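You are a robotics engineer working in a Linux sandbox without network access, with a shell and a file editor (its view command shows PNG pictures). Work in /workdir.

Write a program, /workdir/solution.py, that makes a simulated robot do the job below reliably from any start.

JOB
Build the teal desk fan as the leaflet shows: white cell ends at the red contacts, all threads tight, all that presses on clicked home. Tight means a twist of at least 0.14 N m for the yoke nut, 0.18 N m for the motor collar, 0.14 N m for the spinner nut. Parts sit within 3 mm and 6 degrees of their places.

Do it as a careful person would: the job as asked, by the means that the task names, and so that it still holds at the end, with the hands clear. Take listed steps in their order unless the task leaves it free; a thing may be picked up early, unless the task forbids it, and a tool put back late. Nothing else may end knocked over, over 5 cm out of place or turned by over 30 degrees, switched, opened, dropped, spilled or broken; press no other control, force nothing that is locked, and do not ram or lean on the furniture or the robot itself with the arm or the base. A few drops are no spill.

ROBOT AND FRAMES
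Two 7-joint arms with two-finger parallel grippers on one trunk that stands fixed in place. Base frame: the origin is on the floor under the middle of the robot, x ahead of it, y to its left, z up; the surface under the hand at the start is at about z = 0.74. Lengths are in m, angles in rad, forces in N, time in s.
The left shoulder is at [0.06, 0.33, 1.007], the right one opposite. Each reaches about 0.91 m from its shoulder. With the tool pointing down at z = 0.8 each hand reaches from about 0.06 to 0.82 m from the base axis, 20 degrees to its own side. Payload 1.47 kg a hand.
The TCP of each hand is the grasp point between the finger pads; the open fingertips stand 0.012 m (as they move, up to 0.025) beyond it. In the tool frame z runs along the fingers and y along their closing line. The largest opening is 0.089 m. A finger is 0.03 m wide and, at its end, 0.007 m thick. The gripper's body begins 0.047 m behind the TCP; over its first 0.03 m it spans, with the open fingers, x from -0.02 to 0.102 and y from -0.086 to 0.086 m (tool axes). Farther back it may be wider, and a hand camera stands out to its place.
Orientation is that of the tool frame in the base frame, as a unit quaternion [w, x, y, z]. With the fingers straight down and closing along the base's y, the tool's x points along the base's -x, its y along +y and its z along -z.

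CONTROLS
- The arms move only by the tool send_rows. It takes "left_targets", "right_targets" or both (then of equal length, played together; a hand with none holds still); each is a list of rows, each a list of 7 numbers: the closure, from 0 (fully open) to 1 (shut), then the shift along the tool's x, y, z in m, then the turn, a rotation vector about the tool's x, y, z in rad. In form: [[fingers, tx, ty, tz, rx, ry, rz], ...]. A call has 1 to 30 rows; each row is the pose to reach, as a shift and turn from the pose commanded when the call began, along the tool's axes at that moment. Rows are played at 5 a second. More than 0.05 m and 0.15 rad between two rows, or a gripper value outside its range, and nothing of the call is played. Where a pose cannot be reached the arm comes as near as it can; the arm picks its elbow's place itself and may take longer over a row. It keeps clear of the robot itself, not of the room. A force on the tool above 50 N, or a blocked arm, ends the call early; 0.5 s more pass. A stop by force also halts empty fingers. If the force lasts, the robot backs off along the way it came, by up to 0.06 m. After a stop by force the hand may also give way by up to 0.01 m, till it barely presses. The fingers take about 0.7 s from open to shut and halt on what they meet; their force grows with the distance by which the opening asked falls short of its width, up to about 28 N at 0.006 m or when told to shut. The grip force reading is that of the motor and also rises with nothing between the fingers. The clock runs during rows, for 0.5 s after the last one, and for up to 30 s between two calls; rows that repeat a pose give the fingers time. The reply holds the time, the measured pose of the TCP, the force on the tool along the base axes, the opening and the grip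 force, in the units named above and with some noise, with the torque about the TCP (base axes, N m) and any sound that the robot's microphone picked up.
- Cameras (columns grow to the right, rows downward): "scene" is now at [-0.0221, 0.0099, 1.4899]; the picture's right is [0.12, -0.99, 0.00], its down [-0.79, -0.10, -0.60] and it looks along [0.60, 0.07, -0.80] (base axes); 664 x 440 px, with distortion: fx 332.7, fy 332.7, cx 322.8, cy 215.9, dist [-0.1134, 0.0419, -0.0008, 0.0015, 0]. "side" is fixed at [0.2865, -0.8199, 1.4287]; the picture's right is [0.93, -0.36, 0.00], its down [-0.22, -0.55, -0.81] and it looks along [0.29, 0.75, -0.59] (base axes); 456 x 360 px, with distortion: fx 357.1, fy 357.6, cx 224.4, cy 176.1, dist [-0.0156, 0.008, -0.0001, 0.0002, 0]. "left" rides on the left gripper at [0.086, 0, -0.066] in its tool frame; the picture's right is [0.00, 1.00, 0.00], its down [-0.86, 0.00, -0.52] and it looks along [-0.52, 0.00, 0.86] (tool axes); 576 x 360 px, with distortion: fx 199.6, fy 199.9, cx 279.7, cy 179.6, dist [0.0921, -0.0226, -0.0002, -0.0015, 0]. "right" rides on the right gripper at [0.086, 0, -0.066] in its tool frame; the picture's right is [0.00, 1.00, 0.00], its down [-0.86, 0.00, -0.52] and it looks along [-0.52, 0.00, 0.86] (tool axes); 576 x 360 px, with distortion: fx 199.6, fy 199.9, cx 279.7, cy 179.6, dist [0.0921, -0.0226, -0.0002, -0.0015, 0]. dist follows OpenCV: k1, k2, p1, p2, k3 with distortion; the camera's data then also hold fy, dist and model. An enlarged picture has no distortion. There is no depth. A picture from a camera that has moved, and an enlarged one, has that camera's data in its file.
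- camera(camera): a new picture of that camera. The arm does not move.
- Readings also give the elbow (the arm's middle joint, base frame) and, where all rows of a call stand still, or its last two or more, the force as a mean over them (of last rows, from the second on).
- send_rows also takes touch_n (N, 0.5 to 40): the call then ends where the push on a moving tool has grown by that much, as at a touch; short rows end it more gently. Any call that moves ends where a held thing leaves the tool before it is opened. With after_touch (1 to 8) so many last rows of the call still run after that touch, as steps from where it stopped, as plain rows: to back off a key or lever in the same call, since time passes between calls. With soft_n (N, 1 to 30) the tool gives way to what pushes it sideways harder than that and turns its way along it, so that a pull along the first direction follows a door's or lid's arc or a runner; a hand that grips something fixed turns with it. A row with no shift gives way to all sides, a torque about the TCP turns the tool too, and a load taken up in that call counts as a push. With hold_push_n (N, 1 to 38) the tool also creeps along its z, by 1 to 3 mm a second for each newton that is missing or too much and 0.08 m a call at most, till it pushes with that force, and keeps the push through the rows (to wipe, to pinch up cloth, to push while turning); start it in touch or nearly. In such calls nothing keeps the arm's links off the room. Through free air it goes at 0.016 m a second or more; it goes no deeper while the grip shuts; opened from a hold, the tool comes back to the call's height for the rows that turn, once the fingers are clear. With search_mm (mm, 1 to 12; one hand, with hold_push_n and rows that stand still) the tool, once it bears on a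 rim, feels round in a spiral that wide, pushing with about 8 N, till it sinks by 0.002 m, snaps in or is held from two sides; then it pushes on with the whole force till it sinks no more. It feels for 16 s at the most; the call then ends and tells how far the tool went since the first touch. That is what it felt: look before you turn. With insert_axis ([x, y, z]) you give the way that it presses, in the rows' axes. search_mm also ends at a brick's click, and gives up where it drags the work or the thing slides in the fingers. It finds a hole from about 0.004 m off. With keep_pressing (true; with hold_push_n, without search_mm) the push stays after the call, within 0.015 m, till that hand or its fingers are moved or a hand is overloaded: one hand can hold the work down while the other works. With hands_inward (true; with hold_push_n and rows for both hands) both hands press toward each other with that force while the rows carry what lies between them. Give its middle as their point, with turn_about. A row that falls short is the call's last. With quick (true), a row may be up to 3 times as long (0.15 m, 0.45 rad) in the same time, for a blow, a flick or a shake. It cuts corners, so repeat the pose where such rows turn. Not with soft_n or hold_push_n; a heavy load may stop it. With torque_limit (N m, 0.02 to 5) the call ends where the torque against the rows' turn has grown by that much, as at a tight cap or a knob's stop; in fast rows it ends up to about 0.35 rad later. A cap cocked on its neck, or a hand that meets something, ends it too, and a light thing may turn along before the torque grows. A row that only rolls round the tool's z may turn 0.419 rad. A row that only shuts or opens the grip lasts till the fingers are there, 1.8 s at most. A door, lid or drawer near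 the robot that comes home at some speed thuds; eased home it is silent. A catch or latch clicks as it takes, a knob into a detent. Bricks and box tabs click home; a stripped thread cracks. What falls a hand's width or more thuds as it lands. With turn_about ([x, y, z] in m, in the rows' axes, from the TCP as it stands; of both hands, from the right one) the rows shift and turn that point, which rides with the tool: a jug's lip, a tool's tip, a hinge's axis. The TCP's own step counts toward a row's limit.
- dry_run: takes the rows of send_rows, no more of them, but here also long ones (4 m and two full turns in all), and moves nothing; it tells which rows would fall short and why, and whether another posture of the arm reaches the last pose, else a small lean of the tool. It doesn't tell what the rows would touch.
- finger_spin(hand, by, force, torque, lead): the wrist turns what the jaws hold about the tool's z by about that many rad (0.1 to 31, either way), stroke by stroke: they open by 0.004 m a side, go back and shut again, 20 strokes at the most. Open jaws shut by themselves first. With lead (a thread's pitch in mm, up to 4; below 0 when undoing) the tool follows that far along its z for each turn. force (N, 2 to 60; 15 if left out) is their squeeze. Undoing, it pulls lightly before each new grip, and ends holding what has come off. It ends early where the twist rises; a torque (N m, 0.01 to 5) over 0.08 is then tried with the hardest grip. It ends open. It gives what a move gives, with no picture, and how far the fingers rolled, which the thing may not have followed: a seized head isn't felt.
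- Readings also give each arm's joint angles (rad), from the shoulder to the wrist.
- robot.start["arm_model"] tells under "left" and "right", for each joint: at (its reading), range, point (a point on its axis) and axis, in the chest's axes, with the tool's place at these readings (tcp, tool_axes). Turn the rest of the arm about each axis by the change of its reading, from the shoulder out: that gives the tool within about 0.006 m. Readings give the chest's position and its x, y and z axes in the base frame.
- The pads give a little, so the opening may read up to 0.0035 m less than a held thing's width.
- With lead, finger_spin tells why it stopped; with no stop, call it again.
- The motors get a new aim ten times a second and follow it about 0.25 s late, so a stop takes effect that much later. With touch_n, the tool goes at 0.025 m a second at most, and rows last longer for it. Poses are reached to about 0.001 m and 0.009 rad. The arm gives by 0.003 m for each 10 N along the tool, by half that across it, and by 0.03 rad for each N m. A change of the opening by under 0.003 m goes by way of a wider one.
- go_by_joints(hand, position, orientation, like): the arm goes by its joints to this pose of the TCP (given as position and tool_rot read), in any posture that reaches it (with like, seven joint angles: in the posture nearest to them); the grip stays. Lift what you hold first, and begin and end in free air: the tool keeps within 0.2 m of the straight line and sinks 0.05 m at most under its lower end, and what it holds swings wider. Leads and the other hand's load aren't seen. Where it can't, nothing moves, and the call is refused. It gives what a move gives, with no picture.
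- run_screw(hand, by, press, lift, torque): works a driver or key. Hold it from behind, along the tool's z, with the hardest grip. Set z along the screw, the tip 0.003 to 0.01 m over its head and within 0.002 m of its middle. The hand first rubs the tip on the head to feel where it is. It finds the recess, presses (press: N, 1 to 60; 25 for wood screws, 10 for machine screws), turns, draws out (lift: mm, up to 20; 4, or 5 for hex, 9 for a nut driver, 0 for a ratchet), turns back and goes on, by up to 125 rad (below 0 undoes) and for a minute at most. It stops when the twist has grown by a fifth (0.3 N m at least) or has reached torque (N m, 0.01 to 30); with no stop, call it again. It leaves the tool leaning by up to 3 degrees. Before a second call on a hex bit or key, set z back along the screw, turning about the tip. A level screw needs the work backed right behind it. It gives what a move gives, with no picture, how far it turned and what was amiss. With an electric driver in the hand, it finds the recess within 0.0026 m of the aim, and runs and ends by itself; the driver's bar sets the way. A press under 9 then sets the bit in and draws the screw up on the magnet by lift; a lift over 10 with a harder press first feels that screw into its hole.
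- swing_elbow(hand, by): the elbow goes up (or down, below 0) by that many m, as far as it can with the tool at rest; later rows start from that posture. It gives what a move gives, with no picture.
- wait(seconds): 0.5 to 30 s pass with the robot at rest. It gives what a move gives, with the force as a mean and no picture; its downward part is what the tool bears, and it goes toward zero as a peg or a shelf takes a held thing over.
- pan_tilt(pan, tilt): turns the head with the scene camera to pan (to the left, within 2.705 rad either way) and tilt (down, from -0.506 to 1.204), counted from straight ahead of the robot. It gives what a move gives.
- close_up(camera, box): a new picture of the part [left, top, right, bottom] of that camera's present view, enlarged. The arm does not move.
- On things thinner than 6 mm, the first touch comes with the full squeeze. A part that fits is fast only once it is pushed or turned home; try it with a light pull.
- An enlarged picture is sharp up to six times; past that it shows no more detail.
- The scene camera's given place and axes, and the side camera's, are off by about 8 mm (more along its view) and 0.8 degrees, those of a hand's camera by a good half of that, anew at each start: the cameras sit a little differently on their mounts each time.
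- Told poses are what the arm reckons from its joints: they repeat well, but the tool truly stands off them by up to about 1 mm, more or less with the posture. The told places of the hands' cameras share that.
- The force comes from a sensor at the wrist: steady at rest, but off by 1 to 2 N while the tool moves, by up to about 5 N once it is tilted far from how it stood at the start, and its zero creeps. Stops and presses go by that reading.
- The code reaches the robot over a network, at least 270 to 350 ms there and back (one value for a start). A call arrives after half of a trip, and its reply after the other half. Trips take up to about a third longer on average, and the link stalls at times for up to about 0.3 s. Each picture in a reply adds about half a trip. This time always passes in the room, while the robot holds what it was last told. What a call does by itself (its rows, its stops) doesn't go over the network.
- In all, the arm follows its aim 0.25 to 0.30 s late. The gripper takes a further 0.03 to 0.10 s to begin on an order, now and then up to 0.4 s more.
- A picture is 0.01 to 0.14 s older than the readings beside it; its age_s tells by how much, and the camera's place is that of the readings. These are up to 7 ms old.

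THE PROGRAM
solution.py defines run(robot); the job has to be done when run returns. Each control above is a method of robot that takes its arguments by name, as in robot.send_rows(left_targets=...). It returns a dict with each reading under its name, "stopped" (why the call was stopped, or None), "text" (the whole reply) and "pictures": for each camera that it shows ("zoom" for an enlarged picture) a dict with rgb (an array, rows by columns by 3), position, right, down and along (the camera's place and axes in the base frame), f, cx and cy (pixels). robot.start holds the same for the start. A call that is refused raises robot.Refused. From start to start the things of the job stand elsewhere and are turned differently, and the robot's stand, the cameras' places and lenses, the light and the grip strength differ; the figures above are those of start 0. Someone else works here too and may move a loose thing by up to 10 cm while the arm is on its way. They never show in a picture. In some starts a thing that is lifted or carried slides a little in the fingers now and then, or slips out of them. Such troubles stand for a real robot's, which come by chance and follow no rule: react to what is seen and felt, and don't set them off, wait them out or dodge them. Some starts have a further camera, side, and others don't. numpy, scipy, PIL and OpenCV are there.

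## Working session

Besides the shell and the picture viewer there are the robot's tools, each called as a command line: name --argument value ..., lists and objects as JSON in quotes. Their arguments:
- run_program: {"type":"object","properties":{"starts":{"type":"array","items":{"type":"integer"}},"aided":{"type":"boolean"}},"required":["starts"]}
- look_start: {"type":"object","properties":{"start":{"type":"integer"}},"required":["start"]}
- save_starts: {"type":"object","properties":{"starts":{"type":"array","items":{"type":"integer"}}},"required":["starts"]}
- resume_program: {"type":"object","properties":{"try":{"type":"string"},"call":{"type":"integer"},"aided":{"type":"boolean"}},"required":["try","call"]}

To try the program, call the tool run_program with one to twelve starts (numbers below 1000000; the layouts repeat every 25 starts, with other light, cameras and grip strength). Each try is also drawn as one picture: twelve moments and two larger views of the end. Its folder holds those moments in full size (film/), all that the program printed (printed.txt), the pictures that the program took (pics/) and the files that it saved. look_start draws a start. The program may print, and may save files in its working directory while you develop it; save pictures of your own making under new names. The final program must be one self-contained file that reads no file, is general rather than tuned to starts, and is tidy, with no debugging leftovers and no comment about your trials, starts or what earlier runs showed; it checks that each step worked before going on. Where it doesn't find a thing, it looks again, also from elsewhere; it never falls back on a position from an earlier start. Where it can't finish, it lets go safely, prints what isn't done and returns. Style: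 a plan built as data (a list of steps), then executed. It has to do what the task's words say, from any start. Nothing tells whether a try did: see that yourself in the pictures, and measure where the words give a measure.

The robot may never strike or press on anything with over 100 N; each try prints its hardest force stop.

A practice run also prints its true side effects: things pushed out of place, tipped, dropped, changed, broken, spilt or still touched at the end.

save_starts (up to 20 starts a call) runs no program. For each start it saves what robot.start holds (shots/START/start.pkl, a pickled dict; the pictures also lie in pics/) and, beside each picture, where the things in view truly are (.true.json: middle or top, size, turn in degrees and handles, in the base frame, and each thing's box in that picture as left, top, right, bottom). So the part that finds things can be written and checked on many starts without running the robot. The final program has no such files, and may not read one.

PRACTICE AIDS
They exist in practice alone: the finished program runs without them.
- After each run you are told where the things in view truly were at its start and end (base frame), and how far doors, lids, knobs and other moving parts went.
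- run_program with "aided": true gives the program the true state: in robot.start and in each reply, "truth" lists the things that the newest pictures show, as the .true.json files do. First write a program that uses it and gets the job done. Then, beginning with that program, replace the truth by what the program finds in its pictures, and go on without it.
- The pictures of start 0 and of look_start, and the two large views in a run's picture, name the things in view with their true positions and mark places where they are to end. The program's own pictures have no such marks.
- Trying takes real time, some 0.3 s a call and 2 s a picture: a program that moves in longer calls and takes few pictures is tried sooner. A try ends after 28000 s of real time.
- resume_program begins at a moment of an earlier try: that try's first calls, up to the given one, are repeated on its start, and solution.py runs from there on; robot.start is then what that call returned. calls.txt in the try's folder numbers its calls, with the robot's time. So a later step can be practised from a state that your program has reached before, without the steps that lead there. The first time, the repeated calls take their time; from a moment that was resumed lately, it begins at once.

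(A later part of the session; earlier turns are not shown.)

run_program --starts '[33,43,37,28]' --aided true

```text
start 33: the program ran to its end; ended at 236 s after 139 calls; force stops 0; side effects: none; picture: runs/021_start33/film.png
truly, at the start (base frame, m): desk fan base middle [0.729, -0.232, 0.75], turned 100.0 degrees; steel weight middle [0.674, -0.532, 0.75], turned -89.0 degrees; steel weight middle [0.57, -0.573, 0.75], turned 9.0 degrees; fan yoke middle [0.785, -0.432, 0.795], turned -89.0 degrees; fan drum middle [0.793, 0.058, 0.766], turned -91.0 degrees; fan motor middle [0.507, -0.192, 0.767], turned 172.0 degrees; desk fan impeller middle [0.405, 0.237, 0.749], turned 137.0 degrees; fan cell middle [0.652, -0.41, 0.749], turned 140.0 degrees; fan cell middle [0.523, -0.326, 0.749], turned -81.0 degrees; dial board middle [0.904, -0.429, 0.758], turned 122.0 degrees; base shell middle [0.564, -0.047, 0.765], turned -156.0 degrees; control knob middle [0.733, -0.394, 0.747], turned 159.0 degrees; control knob middle [0.698, -0.041, 0.747], turned -86.0 degrees; yoke nut middle [0.674, -0.478, 0.748], turned 179.0 degrees; pivot clip middle [0.522, -0.26, 0.747], turned -152.0 degrees; pivot clip middle [0.571, -0.481, 0.747], turned -159.0 degrees
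truly, at the end (base frame, m): desk fan base middle [0.44, 0.091, 0.75], turned -90.0 degrees; steel weight middle [0.674, -0.532, 0.75], turned -89.0 degrees; steel weight middle [0.57, -0.573, 0.75], turned 9.0 degrees; fan yoke middle [0.785, -0.432, 0.795], turned -89.0 degrees; fan drum middle [0.793, 0.058, 0.766], turned -91.0 degrees; fan motor middle [0.507, -0.192, 0.767], turned 172.0 degrees; desk fan impeller middle [0.405, 0.237, 0.749], turned 137.0 degrees; fan cell middle [0.652, -0.41, 0.749], turned 140.0 degrees; fan cell middle [0.523, -0.326, 0.749], turned -81.0 degrees; dial board middle [0.904, -0.429, 0.758], turned 122.0 degrees; base shell middle [0.564, -0.047, 0.765], turned -156.0 degrees; control knob middle [0.733, -0.394, 0.747], turned 159.0 degrees; control knob middle [0.698, -0.041, 0.747], turned -86.0 degrees; yoke nut middle [0.674, -0.478, 0.748], turned 179.0 degrees; pivot clip middle [0.522, -0.26, 0.747], turned -152.0 degrees; pivot clip middle [0.571, -0.481, 0.747], turned -159.0 degrees
weight: the weight2 is not where it was seen
weight: the weight2 is not where it was seen
weight: the weight2 is not where it was seen
weight: the weight2 is not where it was seen
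weight: the weight2 is not where it was seen
weight: the weight2 is not where it was seen
weight: the weight2 is not where it was seen
weight: the weight2 is not where it was seen
Not done: weight, weight, cell, cell, dial board, shell, knob, knob, yoke, yoke nut, drum, clip, clip, motor, motor collar, impeller, spinner nut, yoke square on the shell, grille, cap.
calls 139 real 296 cpu 54

start 43: the program ran to its end; ended at 1283 s after 733 calls; force stops 0; side effects: none; picture: runs/021_start43/film.png
truly, at the start (base frame, m): desk fan base middle [0.491, -0.048, 0.75], turned -10.0 degrees; steel weight middle [0.378, -0.185, 0.75], turned 3.0 degrees; steel weight middle [0.382, -0.268, 0.75], turned 96.0 degrees; fan yoke middle [0.736, -0.367, 0.795], turned -83.0 degrees; fan drum middle [0.736, 0.184, 0.766], turned -179.0 degrees; fan motor middle [0.65, -0.02, 0.767], turned -81.0 degrees; desk fan impeller middle [0.592, 0.391, 0.749], turned 82.0 degrees; fan cell middle [0.676, -0.135, 0.749], turned 156.0 degrees; fan cell middle [0.448, -0.226, 0.749], turned -8.0 degrees; dial board middle [0.58, -0.489, 0.758], turned -114.0 degrees; base shell middle [0.571, 0.177, 0.765], turned -89.0 degrees; control knob middle [0.617, -0.082, 0.747], turned 38.0 degrees; control knob middle [0.763, -0.194, 0.747], turned 151.0 degrees; yoke nut middle [0.836, -0.413, 0.748], turned -93.0 degrees; pivot clip middle [0.615, -0.193, 0.747], turned 56.0 degrees; pivot clip middle [0.92, -0.334, 0.747], turned 3.0 degrees
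truly, at the end (base frame, m): desk fan base middle [0.412, 0.002, 0.75], turned -91.0 degrees; steel weight middle [0.427, 0.053, 0.754], turned 89.0 degrees; steel weight middle [0.425, -0.05, 0.754], turned 89.0 degrees; fan yoke middle [0.426, 0.001, 0.829], turned -92.0 degrees; fan drum middle [0.426, 0.002, 0.866], turned -92.0 degrees; fan motor middle [0.427, 0.002, 0.871], turned -94.0 degrees; desk fan impeller middle [0.426, 0.002, 0.88], turned 97.0 degrees; fan cell middle [0.442, 0.001, 0.758], turned -91.0 degrees; fan cell middle [0.408, 0.002, 0.758], turned -91.0 degrees; dial board middle [0.37, 0.002, 0.766], turned 89.0 degrees; base shell middle [0.412, 0.002, 0.772], turned -91.0 degrees; control knob middle [0.37, 0.024, 0.782], turned 98.0 degrees; control knob middle [0.369, -0.02, 0.782], turned 90.0 degrees; yoke nut middle [0.426, 0.001, 0.788], turned 40.0 degrees; pivot clip middle [0.424, -0.075, 0.887], turned -92.0 degrees; pivot clip middle [0.429, 0.077, 0.887], turned 88.0 degrees
base: the base is no longer under the hand
base: the base is not where it was seen
dial board: the board has slipped out of the fingers
dial board: something lies under the board
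All steps are done.
calls 733 real 1821 cpu 99

start 37: the program ran to its end; ended at 1155 s after 747 calls; force stops 0; side effects: none; picture: runs/021_start37/film.png
truly, at the start (base frame, m): desk fan base middle [0.6, -0.06, 0.75], turned -90.0 degrees; steel weight middle [0.391, -0.308, 0.75], turned 120.0 degrees; steel weight middle [0.656, -0.451, 0.75], turned -113.0 degrees; fan yoke middle [0.762, -0.431, 0.795], turned -83.0 degrees; fan drum middle [0.743, 0.127, 0.766], turned -87.0 degrees; fan motor middle [0.383, -0.139, 0.767], turned -45.0 degrees; desk fan impeller middle [0.438, 0.355, 0.749], turned 88.0 degrees; fan cell middle [0.489, -0.307, 0.749], turned 16.0 degrees; fan cell middle [0.508, -0.093, 0.749], turned 83.0 degrees; dial board middle [0.424, -0.497, 0.758], turned -153.0 degrees; base shell middle [0.482, 0.115, 0.765], turned -67.0 degrees; control knob middle [0.642, -0.261, 0.747], turned -72.0 degrees; control knob middle [0.739, -0.128, 0.747], turned -37.0 degrees; yoke nut middle [0.782, -0.075, 0.748], turned 64.0 degrees; pivot clip middle [0.589, -0.362, 0.747], turned -95.0 degrees; pivot clip middle [0.501, -0.451, 0.747], turned -102.0 degrees
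truly, at the end (base frame, m): desk fan base middle [0.412, 0.055, 0.75], turned -88.0 degrees; steel weight middle [0.424, 0.105, 0.754], turned -88.0 degrees; steel weight middle [0.427, 0.004, 0.754], turned 92.0 degrees; fan yoke middle [0.426, 0.055, 0.829], turned -85.0 degrees; fan drum middle [0.426, 0.055, 0.866], turned -85.0 degrees; fan motor middle [0.427, 0.055, 0.871], turned -85.0 degrees; desk fan impeller middle [0.438, 0.355, 0.749], turned 88.0 degrees; fan cell middle [0.408, 0.055, 0.758], turned -88.0 degrees; fan cell middle [0.442, 0.056, 0.758], turned -89.0 degrees; dial board middle [0.37, 0.054, 0.767], turned -88.0 degrees; base shell middle [0.412, 0.055, 0.772], turned -88.0 degrees; control knob middle [0.369, 0.075, 0.784], turned -70.0 degrees; control knob middle [0.371, 0.032, 0.783], turned -66.0 degrees; yoke nut middle [0.426, 0.055, 0.788], turned -162.0 degrees; pivot clip middle [0.42, 0.131, 0.887], turned -86.0 degrees; pivot clip middle [0.432, -0.021, 0.887], turned 95.0 degrees
cell: the cell2 has slipped out of the fingers
dial board: the board does not go home
motor collar: the fingers did not get the collar
motor collar: the fingers did not get the collar
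motor collar: the fingers did not get the collar
motor collar: the fingers did not get the collar
motor collar: the fingers did not get the collar
motor collar: the fingers did not get the collar
motor collar: the fingers did not get the collar
motor collar: the fingers did not get the collar
Not done: motor collar, impeller, spinner nut, yoke square on the shell, grille, cap.
calls 747 real 1578 cpu 125

start 28: the program ran to its end; ended at 263 s after 154 calls; force stops 0; side effects: none; picture: runs/021_start28/film.png
truly, at the start (base frame, m): desk fan base middle [0.597, -0.029, 0.75], turned -88.0 degrees; steel weight middle [0.668, -0.178, 0.75], turned -53.0 degrees; steel weight middle [0.399, -0.113, 0.75], turned -110.0 degrees; fan yoke middle [0.796, -0.363, 0.795], turned -91.0 degrees; fan drum middle [0.711, 0.195, 0.766], turned 77.0 degrees; fan motor middle [0.692, -0.331, 0.767], turned 160.0 degrees; desk fan impeller middle [0.429, 0.361, 0.749], turned -150.0 degrees; fan cell middle [0.477, -0.263, 0.749], turned -30.0 degrees; fan cell middle [0.591, -0.322, 0.749], turned -40.0 degrees; dial board middle [0.737, -0.506, 0.758], turned 66.0 degrees; base shell middle [0.478, 0.134, 0.765], turned -4.0 degrees; control knob middle [0.487, -0.073, 0.747], turned 128.0 degrees; control knob middle [0.702, -0.054, 0.747], turned -23.0 degrees; yoke nut middle [0.777, 0.043, 0.748], turned -147.0 degrees; pivot clip middle [0.548, -0.403, 0.747], turned 119.0 degrees; pivot clip middle [0.581, -0.506, 0.747], turned 158.0 degrees
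truly, at the end (base frame, m): desk fan base middle [0.35, 0.0, 0.75], turned -90.0 degrees; steel weight middle [0.364, 0.051, 0.754], turned 90.0 degrees; steel weight middle [0.449, -0.517, 0.746], turned 115.0 degrees; fan yoke middle [0.796, -0.363, 0.795], turned -91.0 degrees; fan drum middle [0.711, 0.195, 0.766], turned 77.0 degrees; fan motor middle [0.692, -0.331, 0.767], turned 160.0 degrees; desk fan impeller middle [0.429, 0.361, 0.749], turned -150.0 degrees; fan cell middle [0.477, -0.263, 0.749], turned -30.0 degrees; fan cell middle [0.591, -0.322, 0.749], turned -40.0 degrees; dial board middle [0.737, -0.506, 0.758], turned 66.0 degrees; base shell middle [0.519, 0.206, 0.765], turned 0.0 degrees; control knob middle [0.487, -0.073, 0.747], turned 128.0 degrees; control knob middle [0.702, -0.054, 0.747], turned -23.0 degrees; yoke nut middle [0.777, 0.043, 0.748], turned -147.0 degrees; pivot clip middle [0.548, -0.403, 0.747], turned 119.0 degrees; pivot clip middle [0.581, -0.506, 0.747], turned 158.0 degrees
base: the shell has slipped out of the fingers
weight: the weight1 is not where it was seen
weight: the weight1 has slipped out of the fingers
weight: the right arm has no clear way
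weight: the right arm has no clear way
weight: the right arm has no clear way
weight: the right arm has no clear way
weight: the right arm has no clear way
weight: the right arm has no clear way
weight: the right arm has no clear way
weight: the right arm has no clear way
Not done: weight, cell, cell, dial board, shell, knob, knob, yoke, yoke nut, drum, clip, clip, motor, motor collar, impeller, spinner nut, yoke square on the shell, grille, cap.
calls 154 real 318 cpu 54
```

```bash
cd /workdir/runs; grep -v "press\|stroke" 021_start33/log.txt | cut -c1-170 | sed -n 1,90p
```

```text
[0 0s] CHECKPOINT 0 call 0 real 0 
[0 0s] === STEP 0 survey of the bench 
[10 9s] seen base 0.77 
[10 9s] seen shell 0.80 
[10 9s] seen drum 0.71 
[10 9s] seen grille 0.80 
[10 9s] seen yoke 0.92 
[10 9s] seen impeller 0.97 
[10 9s] seen cell1 0.91 
[10 9s] seen cell2 0.77 
[10 9s] seen rack 0.96 
[10 9s] seen weight1 0.99 
[10 9s] seen weight2 0.98 
[10 9s] seen cap 0.93 
[10 9s] seen spinner 0.92 
[10 9s] seen motor 0.91 
[10 9s] seen nut 0.90 
[10 9s] seen knob1 0.89 
[10 9s] seen knob2 0.87 
[10 9s] seen collar 0.86 
[10 9s] seen clip1 0.85 
[10 9s] seen clip2 0.82 
[10 9s] seen board 0.73 
[10 9s] CHECKPOINT 1 call 10 real 62 
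[10 9s] === STEP 1 base 
[18 50s] spot base 0.68 #1
[18 50s] spot base 0.71 #2
[18 50s] spot base 0.71 #3
[18 50s] spot base 0.70 #4
[18 50s] calibrate right 0.79 [ 1.43 -3.41  4.84 -2.87 -7.33  6.26] 
[19 50s] spot knob2 0.70 #5
[19 50s] spot cap 0.98 #6
[19 50s] site [0.44 0.09 0.74] [] 
[21 58s] spot base 0.89 #7
[21 58s] spot cell2 0.53 #8
[21 58s] spot collar 0.84 #9
[21 58s] spot knob1 0.86 #10
[23 61s] last look base 0.77 0.73 0.93 [ 0.3  -0.23  0.    0.    0.    1.91] #11
[25 65s] shut base 73.20 73.30 [0.2 0.  0. ] None 
[30 73s] held base firm 0.79 0.79 0.78 [ 0.78  0.   -0.44 -0.1  -3.6  -0.3 ] #12
[32 77s] set down [-0.29  0.08  0.94] [-0.4 -0.2 -0.7] 
[43 98s] spot base 0.80 #13
[43 98s] spot base 0.76 #14
[43 98s] spot base 0.79 #15
[43 98s] spot base 0.80 #16
[43 98s] calibrate left 0.77 [ 0.32 -5.49  0.94  0.93 -6.   -1.33] 
[44 98s] spot shell 0.62 #17
[44 98s] CHECKPOINT 2 call 44 real 145 
[44 98s] === STEP 2 weight 
[47 108s] spot weight2 0.49 #18
[47 108s] spot weight2 0.49 #19
[47 108s] TROUBLE the weight2 is not where it was seen 
[54 112s] candidate weight2 0.98 [ 0.57 -0.57  0.75] 0.00 
[58 122s] VIEWS weight2 [ 0.57 -0.57  0.74] 0.06 #20
[58 122s] on mat weight2 0.96 [ 0.57 -0.57  0.75] 0.00 #21
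[58 122s] spot weight2 0.96 #22
[58 122s] spot clip1 0.90 #23
[60 125s] spot weight2 0.53 #24
[60 125s] spot weight2 0.53 #25
[60 125s] TROUBLE the weight2 is not where it was seen 
[67 128s] candidate weight2 0.98 [ 0.57 -0.57  0.75] 0.00 
[71 139s] VIEWS weight2 [ 0.57 -0.57  0.74] 0.06 #26
[71 139s] on mat weight2 0.96 [ 0.57 -0.57  0.75] 0.00 #27
[71 139s] spot weight2 0.96 #28
[71 139s] spot clip1 0.91 #29
[73 142s] spot weight2 0.50 #30
[73 142s] spot weight2 0.50 #31
[73 142s] TROUBLE the weight2 is not where it was seen 
[80 145s] candidate weight2 0.98 [ 0.57 -0.57  0.75] 0.00 
[84 156s] VIEWS weight2 [ 0.57 -0.57  0.74] 0.06 #32
[84 156s] on mat weight2 0.97 [ 0.57 -0.57  0.75] 0.00 #33
[84 156s] spot weight2 0.96 #34
[84 156s] spot clip1 0.90 #35
[86 160s] spot weight2 0.51 #36
[86 160s] spot weight2 0.51 #37
[86 160s] TROUBLE the weight2 is not where it was seen 
[93 164s] candidate weight2 0.98 [ 0.57 -0.57  0.75] 0.00 
[97 175s] VIEWS weight2 [ 0.57 -0.57  0.74] 0.06 #38
[97 175s] on mat weight2 0.96 [ 0.57 -0.57  0.75] 0.00 #39
[97 175s] spot weight2 0.96 #40
[97 175s] spot clip1 0.90 #41
[99 178s] spot weight2 0.51 #42
[99 178s] spot weight2 0.51 #43
[99 178s] TROUBLE the weight2 is not where it was seen 
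[106 182s] candidate weight2 0.98 [ 0.57 -0.57  0.75] 0.00 
[110 193s] VIEWS weight2 [ 0.57 -0.57  0.74] 0.06 #44
[110 193s] on mat weight2 0.96 [ 0.57 -0.57  0.75] 0.00 #45
[110 193s] spot weight2 0.96 #46
[110 193s] spot clip1 0.91 #47
[112 196s] spot weight2 0.52 #48
```

View /workdir/runs/021_start33/film.png

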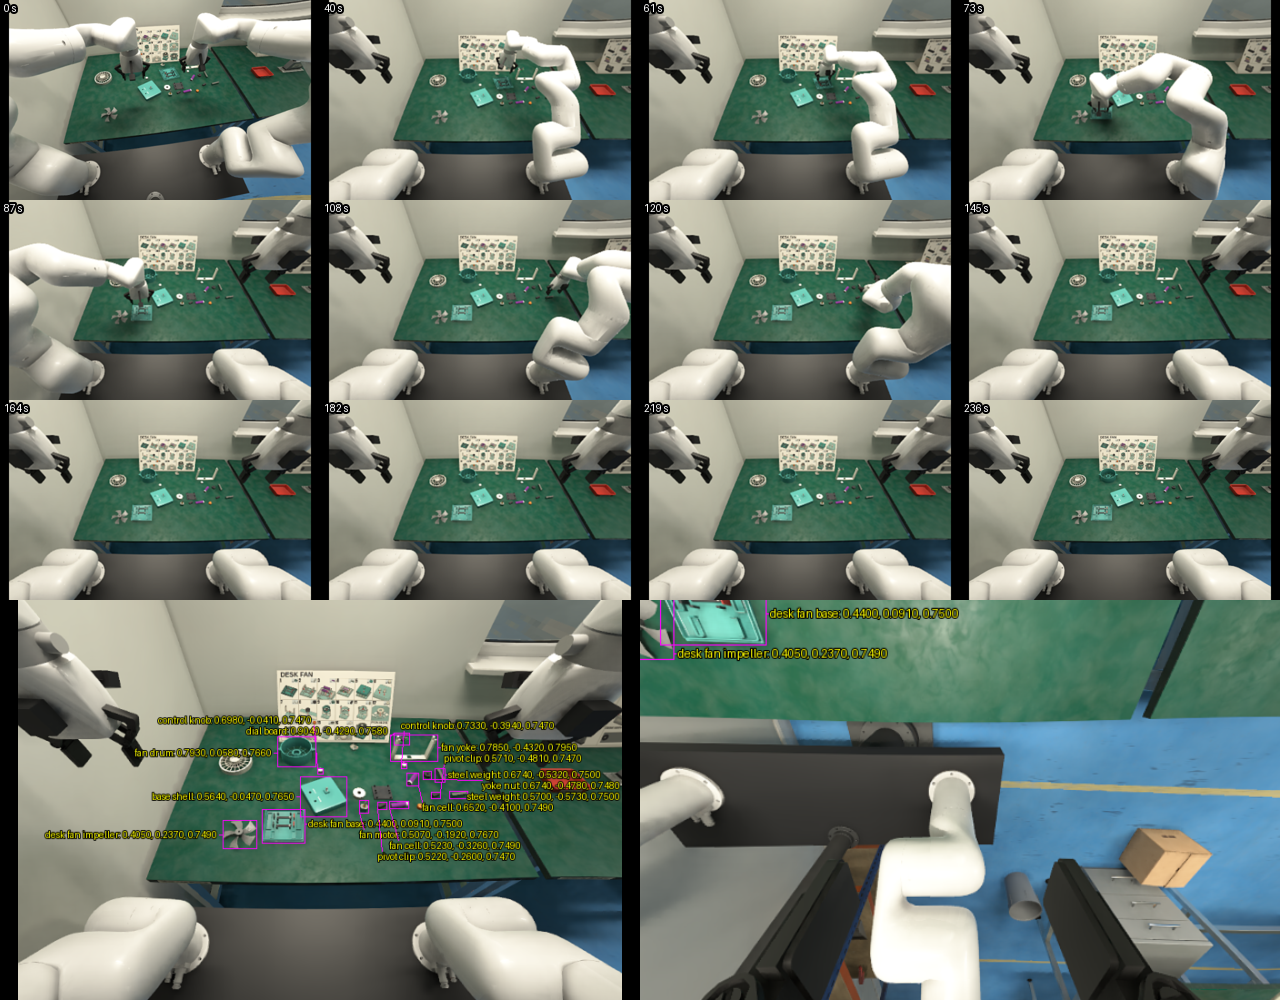

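```bash
cd /workdir/runs/021_start33/fits; cat /workdir/dev/show.py; python - <<'E'
import sys; sys.path.insert(0,'/workdir/dev')
import cv2,glob,numpy as np
fs=[glob.glob(f'{n:03d}_*.jpg')[0] for n in (18,21,24,8)]
ims=[cv2.resize(cv2.imread(f),(640,400)) for f in fs]
cv2.imwrite('/workdir/v/a.png',np.vstack([np.hstack(ims[:2]),np.hstack(ims[2:])]))
E
```

```text
import sys,pickle,cv2,numpy as np
def mont(ims,cols,out,scale=1):
    ims=[cv2.resize(i,None,fx=scale,fy=scale,interpolation=cv2.INTER_AREA if scale<1 else cv2.INTER_CUBIC) if scale!=1 else i for i in ims]
    h=max(i.shape[0] for i in ims);w=max(i.shape[1] for i in ims)
    rows=(len(ims)+cols-1)//cols
    M=np.zeros((rows*h,min(cols,len(ims))*w,3),np.uint8)
    for k,i in enumerate(ims): M[k//cols*h:k//cols*h+i.shape[0],k%cols*w:k%cols*w+i.shape[1]]=i
    cv2.imwrite(out,M)
def lab(i,t):
    i=np.ascontiguousarray(i);cv2.putText(i,str(t),(3,13),0,0.45,(0,255,255),1);return i
if __name__=='__main__':
    S=pickle.load(open(sys.argv[1],'rb'));tags=sys.argv[2].split(',')
    mont([lab(s[2]['rgb'][:,109:467,::-1],f'{k} {s[0]}') for k,s in enumerate(S) if s[0] in tags],int(sys.argv[3]),'/workdir/v/a.png')
```

View /workdir/v/a.png

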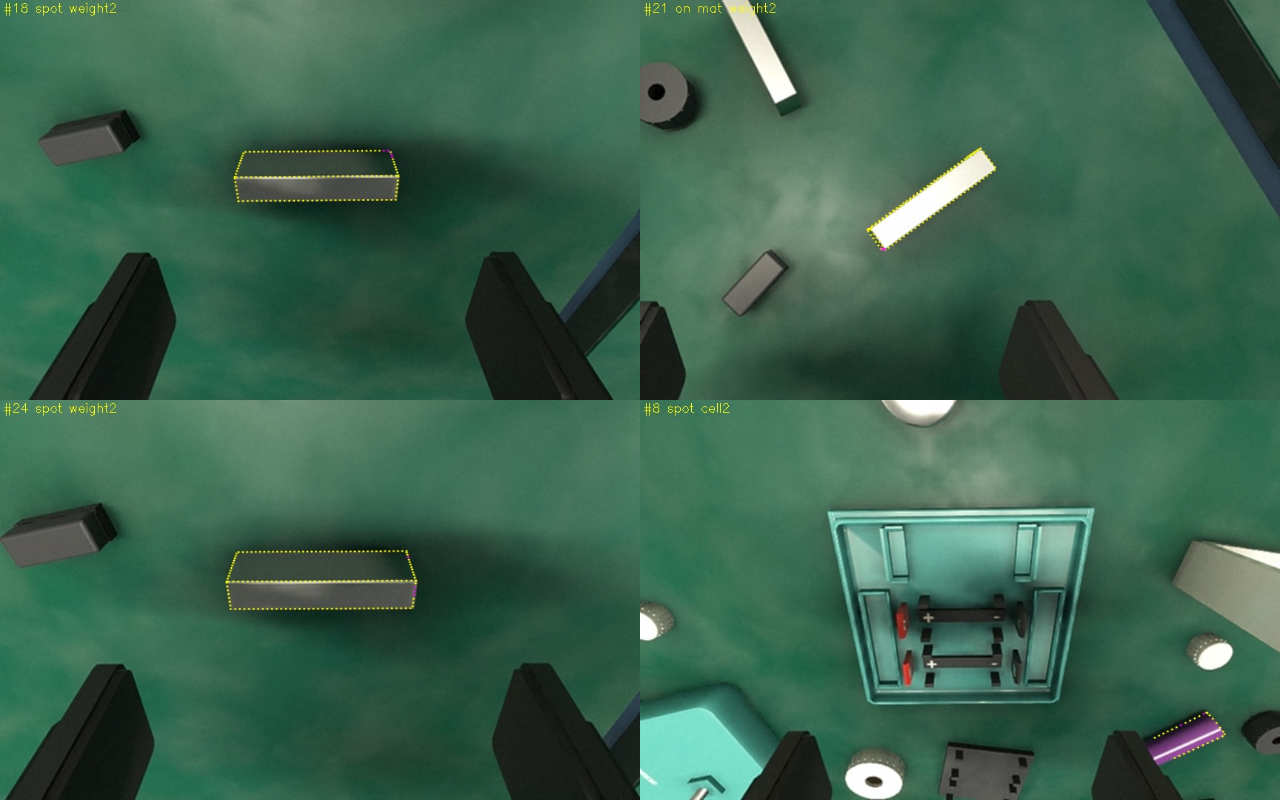

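```bash
cd /workdir/runs; grep -v "press\|stroke\|seen" 021_start28/log.txt | cut -c1-170 | sed -n 8,110p
```

```text
[18 49s] spot base 0.73 #4
[18 49s] calibrate right 0.78 [-0.18 -1.96  5.12 -5.8  -0.76 -2.31] 
[19 49s] spot shell 0.62 #5
[19 49s] spot collar 0.94 #6
[19 49s] spot spinner 0.95 #7
[19 49s] spot nut 0.92 #8
[19 49s] spot knob2 0.99 #9
[19 49s] site [0.35 0.   0.74] ['shell'] 
[28 72s] spot base 0.76 #10
[28 72s] spot base 0.79 #11
[28 72s] spot base 0.73 #12
[28 72s] spot base 0.78 #13
[28 72s] calibrate left 0.76 [  2.66   1.74  -5.91 -11.09   3.06  -8.33] 
[29 72s] spot knob1 0.90 #14
[29 72s] spot weight1 0.99 #15
[31 80s] spot shell 0.82 #16
[31 80s] spot impeller 0.67 #17
[33 83s] last look shell 0.72 0.89 0.86 [ 0.18 -0.35  0.    0.    0.    0.68] #18
[35 87s] shut shell 7.20 8.00 [-0.4  0.4  0.2] None 
[37 89s] TROUBLE the shell has slipped out of the fingers 
[45 93s] candidate shell 0.81 [0.48 0.13 0.76] 0.00 
[49 101s] VIEWS shell [0.48 0.13 0.74] 0.12 #19
[49 101s] on mat shell 0.81 [0.48 0.13 0.76] 0.00 #20
[49 101s] spot shell 0.90 #21
[49 101s] spot collar 0.86 #22
[49 101s] spot knob1 0.90 #23
[49 101s] site [0.35 0.   0.74] ['shell'] 
[51 104s] spot shell 0.81 #24
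[51 104s] spot impeller 0.60 #25
[53 107s] last look shell 0.71 0.90 0.87 [ 0.15 -0.24  0.    0.    0.   -0.12] #26
[55 111s] shut shell 7.20 8.00 [ 0.2 -0.1 -0.1] None 
[58 113s] held shell firm 0.90 0.91 0.91 [ 0.19  0.62 -0.37 -0.    0.19 -0.19] #27
[60 117s] set down [0.54 0.2  0.57] [-0.1 -0.1 -0.3] 
[64 122s] spot base 0.87 #28
[64 122s] spot rack 0.84 #29
[66 125s] last look base 0.79 0.79 0.93 [ 0.47 -0.47  0.    0.    0.   -0.71] #30
[68 128s] shut base 72.80 73.30 [ 0.1  0.  -0.2] None 
[72 133s] held base firm 0.80 0.80 0.80 [ 0.43  0.91 -0.56  0.15 -4.55 -0.22] #31
[74 138s] set down [-0.03 -0.02  0.66] [ 0.   0.1 -0.3] 
[76 140s] CHECKPOINT 2 call 76 real 187 
[76 140s] === STEP 2 weight 
[78 143s] spot weight1 0.10 #32
[78 143s] spot weight1 0.17 #33
[79 143s] REFUSED [ 0.89  0.48  0.03  1.85 -0.02  0.81 -0.98] [-0.   -0.71  0.    1.89 -0.    1.97 -0.  ] 
[89 152s] candidate weight1 1.00 [ 0.33 -0.12  0.75] 0.00 
[93 163s] VIEWS weight1 [ 0.33 -0.12  0.74] 0.06 #34
[93 163s] on mat weight1 1.00 [ 0.33 -0.12  0.75] 0.00 #35
[93 163s] spot weight1 0.96 #36
[95 166s] spot weight1 0.99 #37
[97 168s] last look weight1 0.95 0.76 1.00 [-0.1  -0.04  0.    0.    0.    1.06] #38
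[99 172s] shut weight1 64.00 64.00 [ 0.  -0.3 -0.2] None 
[101 174s] TROUBLE the weight1 has slipped out of the fingers 
[109 178s] candidate weight1 0.91 [ 0.33 -0.12  0.75] 1.57 
[113 188s] VIEWS weight1 [ 0.33 -0.12  0.74] 0.06 #39
[113 188s] on mat weight1 1.00 [ 0.33 -0.12  0.75] 1.57 #40
[113 188s] spot weight1 0.96 #41
[116 195s] spot weight2 1.00 #42
[118 197s] last look weight2 0.95 0.77 1.00 [ 0.19 -0.06  0.    0.    0.   -0.39] #43
[120 201s] shut weight2 64.00 64.00 [-0.5  0.   0.3] None 
[124 208s] held weight2 firm 0.85 0.94 0.96 [ 0.98  0.15  1.42  0.3   4.05 -3.98] #44
[125 208s] locate base 0.70 0.65 [-0.03 -0.05  0.    0.    0.    0.65] 0.80 #45
[127 213s] lower [-0.13 -0.14  2.28] [ 0.1  0.3 -1.1] [] None 
[131 217s] height 1.38 
[135 221s] locate weight2 0.91 0.89 [-1.42 -0.03  0.    0.    0.   -2.27] 1.51 #46
[135 221s] after weight2 [ -50.38   14.03    4.      0.      0.   3139.33] [] 
[135 221s] CHECKPOINT 3 call 135 real 273 
[135 221s] === STEP 3 weight 
[138 227s] spot weight1 0.92 #47
[141 233s] spot weight1 0.93 #48
[143 235s] last look weight1 0.95 0.78 1.00 [ 0.19 -0.1   0.    0.    0.    3.04] #49
[145 239s] shut weight1 64.00 64.00 [0.3 0.  0.2] None 
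[149 245s] held weight1 firm 0.90 0.89 0.94 [ 0.43  0.17 -0.13  0.2   1.26 -2.13] #50
[151 249s] set down [ 0.18 -0.7   1.43] [0.  0.1 0. ] 
[153 252s] TROUBLE the right arm has no clear way 
[153 252s] TROUBLE the right arm has no clear way 
[153 252s] TROUBLE the right arm has no clear way 
[153 252s] TROUBLE the right arm has no clear way 
[153 252s] TROUBLE the right arm has no clear way 
[153 252s] TROUBLE the right arm has no clear way 
[153 252s] TROUBLE the right arm has no clear way 
[153 252s] TROUBLE the right arm has no clear way 
[154 263s] CHECKPOINT 99 call 154 real 318 
```

View /workdir/runs/021_start28/film.png

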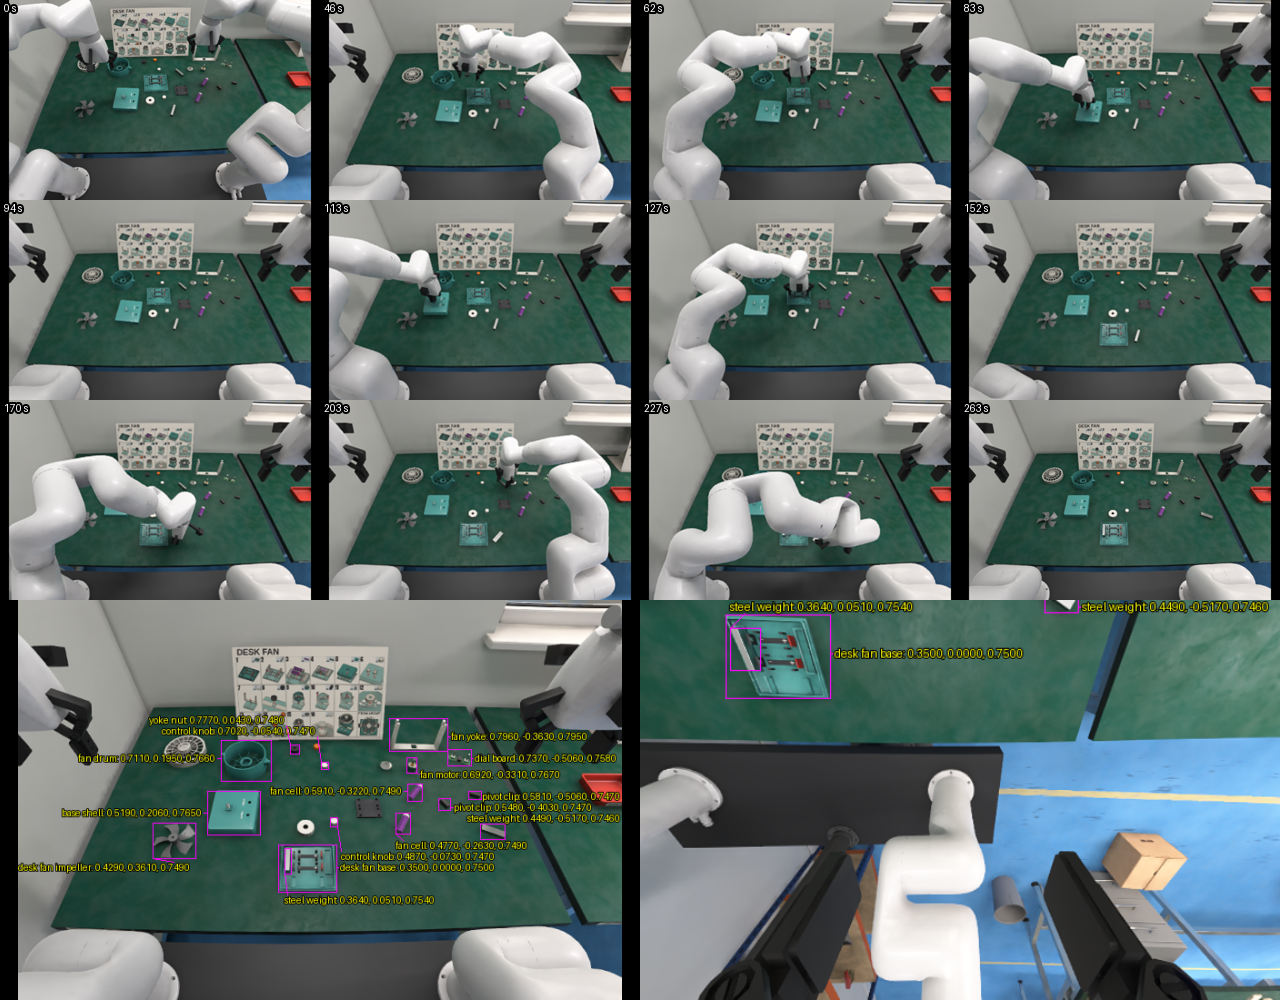

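```bash
cd /workdir/runs; awk '/STEP 4 /,/STEP 8 /' 021_start37/log.txt | grep -v "press\|stroke\|seen"  | cut -c1-150; awk '/STEP 16 /,0' 021_start37/log.txt | head -16 | cut -c1-150
```

```text
[122 210s] === STEP 4 cell 
[124 213s] spot cell2 0.81 #77
[126 217s] last look cell2 0.79 0.88 1.00 [-0.17 -0.42  0.    0.    0.    1.12] #78
[128 220s] shut cell2 18.50 18.40 [ 0.1  0.2 -0.3] None 
[129 221s] TROUBLE the cell2 has slipped out of the fingers 
[137 226s] candidate cell2 0.67 [ 0.49 -0.3   0.75] 0.00 
[141 235s] VIEWS cell2 [ 0.49 -0.3   0.74] 0.06 #79
[141 235s] on mat cell2 0.94 [ 0.49 -0.31  0.75] 0.00 #80
[141 235s] spot cell2 0.98 #81
[143 238s] spot cell2 0.82 #82
[145 241s] last look cell2 0.77 0.85 1.00 [-0.17 -0.46  0.    0.    0.    1.64] #83
[147 244s] shut cell2 18.00 18.40 [ 0.2  0.2 -0.4] None 
[151 250s] held cell2 firm 0.76 0.76 0.77 [ 0.22  1.02 -0.3   0.01 -2.68 -2.53] #84
[152 250s] locate base 0.73 0.69 [ 1.02 -0.9   0.    0.    0.    2.2 ] 0.87 #85
[154 255s] lower [ 0.28  0.15 11.5 ] [-0.3 -0.6 -0.3] [] stopped in row 6 (right hand): the force on the tool changed by as much as was asked; the com
[166 268s] height 1.70 
[170 272s] locate cell2 0.73 0.85 [-1.95  0.3   0.    0.    0.    4.16] 2.01 #86
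[170 272s] after cell2 [-1.95 -3.7   7.6   0.    0.    4.16] ['snap'] 
[170 272s] CHECKPOINT 5 call 170 real 328 
[170 272s] === STEP 5 cell 
[172 275s] spot cell1 0.92 #87
[174 278s] last look cell1 0.90 0.83 1.00 [-0.14 -0.33  0.    0.    0.   -0.4 ] #88
[176 281s] shut cell1 18.50 18.40 [0.2 0.3 0. ] None 
[180 288s] held cell1 firm 0.63 0.63 0.74 [ 0.51  1.01 -0.03  0.01 -0.16 -1.53] #89
[181 288s] locate base 0.71 0.57 [-1.42  1.04  0.    0.    0.   -6.95] 0.96 #90
[183 294s] lower [ 0.9  -0.2   6.63] [ 0.7  0.4 -0.5] [] stopped in row 9 (right hand): the force on the tool changed by as much as was asked; the com
[191 302s] height 1.43 
[195 306s] locate cell1 0.71 0.91 [ 0.98 -2.74  0.    0.    0.    2.94] 2.11 #91
[195 306s] after cell1 [ 0.98 27.26  7.6   0.    0.    2.94] ['snap'] 
[195 306s] CHECKPOINT 6 call 195 real 365 
[195 306s] === STEP 6 dial board 
[197 310s] spot board 0.95 #92
[197 310s] spot clip2 0.87 #93
[199 312s] last look board 0.93 0.79 1.00 [-0.43 -0.22  0.    0.    0.    2.84] #94
[201 316s] shut board 50.00 49.70 [ 0.3  0.3 -0.1] None 
[205 322s] held board firm 0.32 0.34 0.40 [-0.28  0.44  0.12  0.1  -0.19 -1.75] #95
[206 322s] locate base 0.70 0.59 [-0.23 -2.9   0.    0.    0.    3.41] 0.97 #96
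[208 327s] lower [ 1.04 -0.83  3.6 ] [0.2 0.2 0.2] [] stopped in row 6 (right hand): the force on the tool changed by as much as was asked; the comman
[215 334s] height 3.10 
[215 334s] NOT HOME 3.10 [] 
[218 337s] held board SUNK 0.30 0.44 0.42 [-0.19  1.6   3.62  0.   -0.5  -1.12] #97
[219 337s] locate base 0.71 0.59 [ 0.01 -0.05  0.    0.    0.    1.73] 0.96 #98
[221 342s] lower [0.39 0.45 4.3 ] [0.3 0.2 0.2] [] stopped in row 6 (right hand): the force on the tool changed by as much as was asked; the commanded
[229 351s] height 2.50 
[230 352s] pull -0.20 2.00 [] 
[231 353s] NOT HOME 3.40 [] 
[234 356s] held board firm 0.29 0.39 0.38 [-0.23  0.48 -0.08  0.2   0.46 -4.32] #99
[235 356s] locate base 0.71 0.59 [-0.08  0.16  0.    0.    0.    3.6 ] 0.95 #100
[237 361s] lower [0.53 0.22 2.5 ] [0.5 0.4 0.7] [] stopped in row 6 (right hand): the force on the tool changed by as much as was asked; the commanded
[244 369s] height 2.10 
[245 370s] pull -0.20 2.70 [] 
[246 371s] NOT HOME 2.10 [] 
[249 373s] held board firm 0.30 0.35 0.40 [-0.06  0.5  -0.17 -0.01  0.09 -1.68] #101
[250 373s] locate base 0.72 0.59 [-0.39  0.22  0.    0.    0.   -0.77] 0.94 #102
[252 378s] lower [0.61 0.39 3.4 ] [0.5 0.  0.4] [] stopped in row 6 (right hand): the force on the tool changed by as much as was asked; the commanded
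[259 386s] height 2.10 
[260 387s] pull -0.20 1.90 [] 
[261 388s] NOT HOME 2.40 [] 
[264 391s] held board firm 0.25 0.33 0.34 [ 0.11  0.29 -0.14 -0.08  0.58  0.23] #103
[265 391s] locate base 0.72 0.59 [-0.46  0.08  0.    0.    0.    0.76] 0.91 #104
[267 396s] lower [0.34 0.27 2.3 ] [0.6 0.5 0.5] [] stopped in row 6 (right hand): the force on the tool changed by as much as was asked; the commanded
[274 403s] height 1.60 
[275 405s] pull -0.20 2.10 [] 
[276 406s] NOT HOME 2.20 [] 
[279 408s] held board firm 0.24 0.33 0.35 [-0.2   0.3  -0.07 -0.02  0.44 -0.73] #105
[280 408s] locate base 0.72 0.59 [-0.39  0.19  0.    0.    0.   -3.1 ] 0.95 #106
[282 413s] lower [0.55 0.04 2.4 ] [ 0.5  0.1 -0.4] [] None 
[288 419s] height 1.60 
[289 421s] pull -0.20 1.80 [] 
[290 422s] NOT HOME 1.90 [] 
[293 424s] held board firm 0.24 0.33 0.35 [-0.24  0.4  -0.1   0.05  0.36 -1.75] #107
[294 424s] locate base 0.71 0.58 [-0.21 -0.06  0.    0.    0.   -0.75] 0.98 #108
[296 429s] lower [-0.19  0.21  2.1 ] [ 0.3  0.4 -0.1] [] stopped in row 6 (right hand): the force on the tool changed by as much as was asked; the com
[303 437s] height 0.60 
[304 438s] pull -0.30 2.20 [] 
[305 439s] NOT HOME 1.10 [] 
[308 441s] held board firm 0.33 0.33 0.35 [-1.42  0.4  -0.13  0.15  0.33 -1.91] #109
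[309 441s] locate base 0.70 0.59 [-0.19  0.32  0.    0.    0.   -0.99] 0.98 #110
[311 447s] lower [ 0.09 -0.03  1.7 ] [ 0.2  0.1 -0.5] [] None 
[320 456s] height -0.20 
[321 458s] pull -0.40 2.80 [] 
[322 458s] NOT HOME 0.00 [] 
[323 460s] TROUBLE the board does not go home 
[326 463s] held board firm 0.17 0.22 0.24 [-0.03  0.69 -0.19 -0.02  0.29 -0.72] #111
[328 467s] set down [ 0.5   0.16 -4.2 ] [ 0.1 -0.1  0.1] 
[332 471s] spot board 0.92 #112
[334 474s] last look board 0.93 0.81 1.00 [ 0.52 -0.32  0.    0.    0.    0.31] #113
[336 478s] shut board 50.00 49.70 [ 0.3  0.2 -0.1] None 
[340 483s] held board firm 0.72 0.71 0.72 [ 0.89  0.93 -0.39  0.27 -2.   -1.06] #114
[341 483s] locate base 0.71 0.59 [-0.45  0.14  0.    0.    0.   -1.03] 0.98 #115
[343 488s] lower [ 0.36 -0.22  2.19] [ 1.3 -0.2 -0.1] [] None 
[347 492s] height 0.09 
[351 496s] locate board 0.75 1.00 [-0.28 -0.57  0.    0.    0.    4.86] 1.49 #116
[351 496s] after board [ -0.28 -42.57   8.     0.     0.     4.86] ['snap'] 
[351 496s] CHECKPOINT 7 call 351 real 611 
[351 496s] === STEP 7 shell 
[354 502s] spot shell 0.81 #117
[356 506s] last look shell 0.63 0.86 0.67 [0.39 0.15 0.   0.   0.   0.76] #118
[358 509s] shut shell 7.50 8.00 [-0.1  0.3  0.1] None 
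[361 513s] held shell firm 0.85 0.84 0.87 [ 0.84 -0.34 -0.07 -0.05 -2.67  0.8 ] #119
[362 513s] locate base 0.76 0.36 [-0.31 -0.6   0.    0.    0.   -3.4 ] 1.22 #120
[364 522s] lower [0.44 0.04 2.87] [ 0.3  0.5 -0.4] [] None 
[368 527s] height 0.07 
[372 531s] locate shell 0.81 0.95 [ 0.52 -0.09  0.    0.    0.    0.13] 1.30 #121
[372 531s] after shell [ 0.52 -0.09  7.    0.    0.    0.13] ['snap'] 
[372 531s] CHECKPOINT 8 call 372 real 647 
[372 531s] === STEP 8 knob 
[689 1036s] === STEP 16 motor collar 
[692 1046s] spot collar 0.96 #177
[694 1048s] last look collar 0.95 0.85 1.00 [-0.55 -0.12  0.    0.    0.    0.  ] #178
[695 1050s] shut collar 62.00 46.30 [ 0.3 -1.5  2.6] stopped in row 1 (right hand): the force on the tool changed by as much as was asked; the command
[696 1052s] TROUBLE the fingers did not get the collar 
[699 1059s] spot collar 0.96 #179
[699 1059s] spot collar 0.96 #180
[701 1062s] last look collar 0.97 0.93 1.00 [ 0.14 -0.23  0.    0.    0.    0.  ] #181
[702 1064s] shut collar 62.00 46.30 [-0.4 -1.7  3.7] stopped in row 1 (right hand): the force on the tool changed by as much as was asked; the command
[703 1065s] TROUBLE the fingers did not get the collar 
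[706 1073s] spot collar 0.96 #182
[706 1073s] spot collar 0.96 #183
[708 1076s] last look collar 0.96 0.88 1.00 [-0.49  0.03  0.    0.    0.    0.  ] #184
[709 1078s] shut collar 62.00 46.30 [ 0.1 -1.1  3.5] stopped in row 1 (right hand): the force on the tool changed by as much as was asked; the command
[710 1080s] TROUBLE the fingers did not get the collar 
[713 1088s] spot collar 0.96 #185
```

View /workdir/runs/021_start37/film.png

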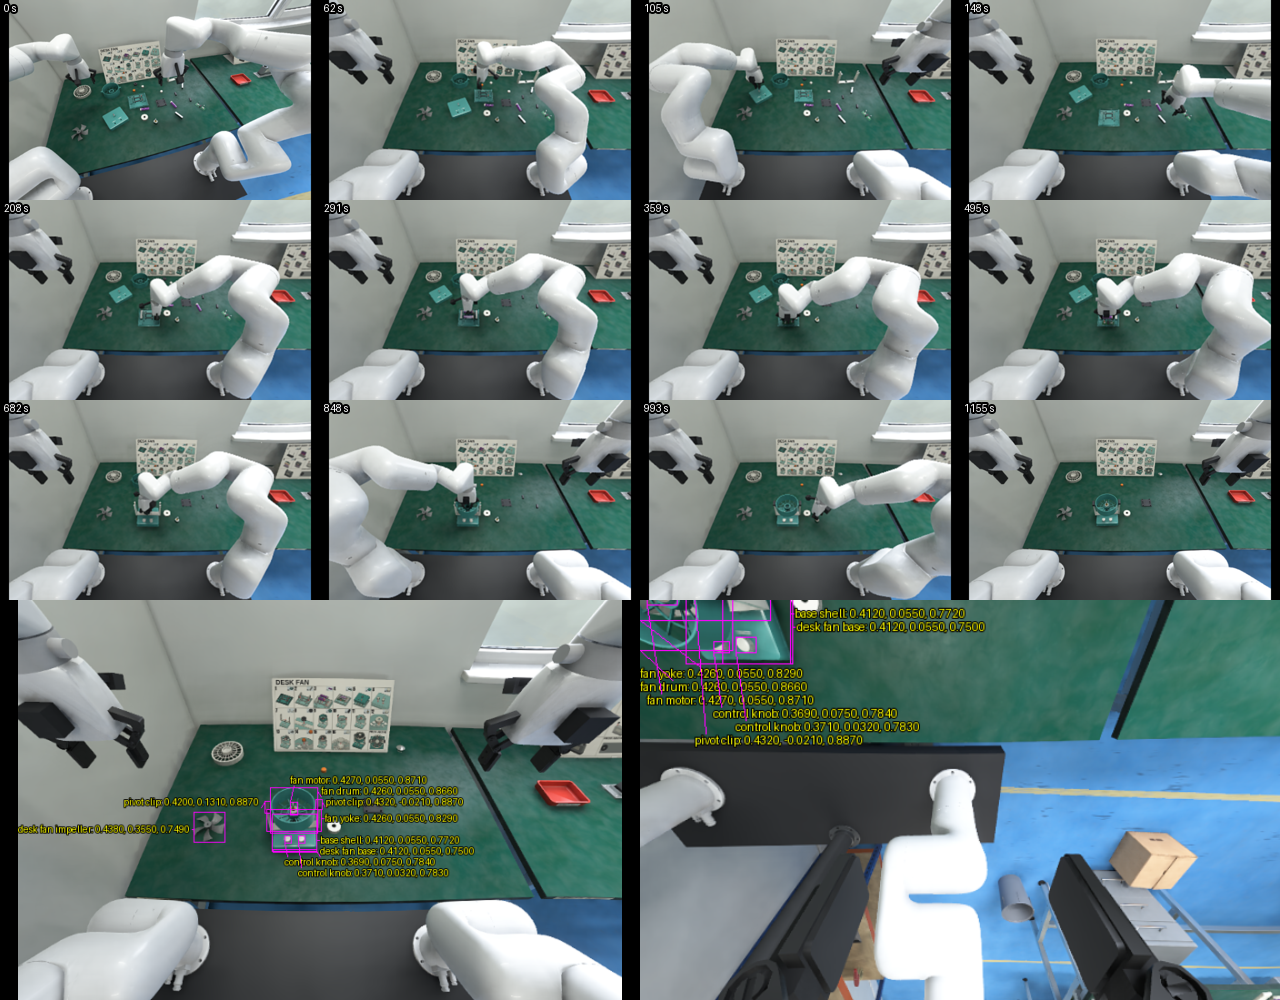

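```bash
cd /workdir/runs/021_start37; grep -A14 "^\[695\]" replies.txt | cut -c1-250; awk '/STEP 8 /,/STEP 10 /' log.txt | cut -c1-130 | grep -v "spot\|last look"; cd fits; python - <<'E'
import cv2,glob,numpy as np
fs=[glob.glob(f'{n:03d}_*.jpg')[0] for n in (95,114,177,178)]
ims=[cv2.resize(cv2.imread(f),(640,400)) for f in fs]
cv2.imwrite('/workdir/v/a.png',np.vstack([np.hstack(ims[:2]),np.hstack(ims[2:])]))
E
```

```text
[695] send_rows {'touch_n': 7} [(1, [0.2992, 0.0, 0.0, 0.019, 0.0, 0.0, 0.0])]
clock: 1050.0
left_position: [0.2707, 0.3293, 1.2203]
left_tool_rot: [0.001, 1.0, 0.0, 0.001]
left_wrist_force: [-0.6, 0.2, 0.0]
left_wrist_torque: [-0.06, -0.08, 0.02]
left_finger_gap: 0.0887
left_grip_force: 0.1
left_joint angles: [0.003, -0.712, 0.0, 1.887, 0.0, 1.965, 0.002]
left_elbow: [-0.092, 0.3301, 1.2632]
right_position: [0.4496, -0.0707, 0.8084]
right_tool_rot: [-0.045, 0.799, -0.6, -0.023]
right_wrist_force: [0.3, -1.5, 2.6]
right_wrist_torque: [0.25, 0.16, 0.07]
right_finger_gap: 0.062
[372 531s] === STEP 8 knob 
[379 543s] shut knob2 19.50 20.00 [ 0.4  0.1 -0.4] None 
[383 547s] held knob2 firm 0.60 0.63 0.64 [ 0.32  0.63 -0.14 -0.01  0.12  0.  ] #125
[384 547s] locate shell 0.84 0.95 [-0.48 -0.11  0.    0.    0.   -2.  ] 1.06 #126
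[386 552s] lower [ 0.3  -0.25  2.24] [ 0.3  0.  -0.3] [] None 
[387 554s] press 1.49 [ 0.3  -0.15  1.14] [ 0.4 -0.2 -0.2] [] 
[388 555s] press 0.77 [ 0.2  -0.15  1.14] [ 0.3  0.  -0.3] [] 
[389 556s] press 0.06 [ 0.3  -0.05  0.74] [ 0.2 -0.3  1.3] [] 
[390 557s] press -0.81 [ 0.   -0.55 -0.26] [ 0.2 -0.5  0.7] ['snap'] 
[390 557s] height -0.26 
[394 561s] locate knob2 0.82 1.00 [ 0.05 -0.15  0.    0.    0.    0.  ] 0.00 #127
[394 561s] after knob2 [ -21.85  -41.95   28.      0.      0.   1570.8 ] ['snap'] 
[394 561s] CHECKPOINT 9 call 394 real 684 
[394 561s] === STEP 9 knob 
[400 570s] shut knob1 19.50 20.00 [ 0.5 -0.1 -0.3] None 
[403 574s] held knob1 firm 0.56 0.62 0.63 [ 0.43  0.6  -0.23 -0.02 -0.16 -0.  ] #130
[404 574s] locate shell 0.81 0.86 [-0.23 -0.08  0.    0.    0.   -3.1 ] 1.31 #131
[406 579s] lower [ 0.29 -0.22  2.13] [ 0.4 -0.1 -0.4] [] None 
[407 580s] press 1.50 [ 0.29 -0.22  1.23] [ 0.4  0.2 -0.1] [] 
[408 581s] press 0.79 [ 0.19 -0.22  1.13] [ 0.4  0.3 -0.3] [] 
[409 582s] press 0.09 [ 0.39 -0.12  0.83] [ 0.3 -0.2  1.2] [] 
[410 583s] press -0.75 [ 0.49 -0.62  0.03] [ 0.5 -0.6  0.7] ['snap'] 
[410 583s] height 0.03 
[414 588s] locate knob1 0.85 1.00 [ 0.33 -0.49  0.    0.    0.   -0.  ] 0.00 #132
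[414 588s] after knob1 [  22.49  -41.67   28.      0.      0.   1570.8 ] ['snap'] 
[414 588s] CHECKPOINT 10 call 414 real 721 
[414 588s] === STEP 10 yoke 
```

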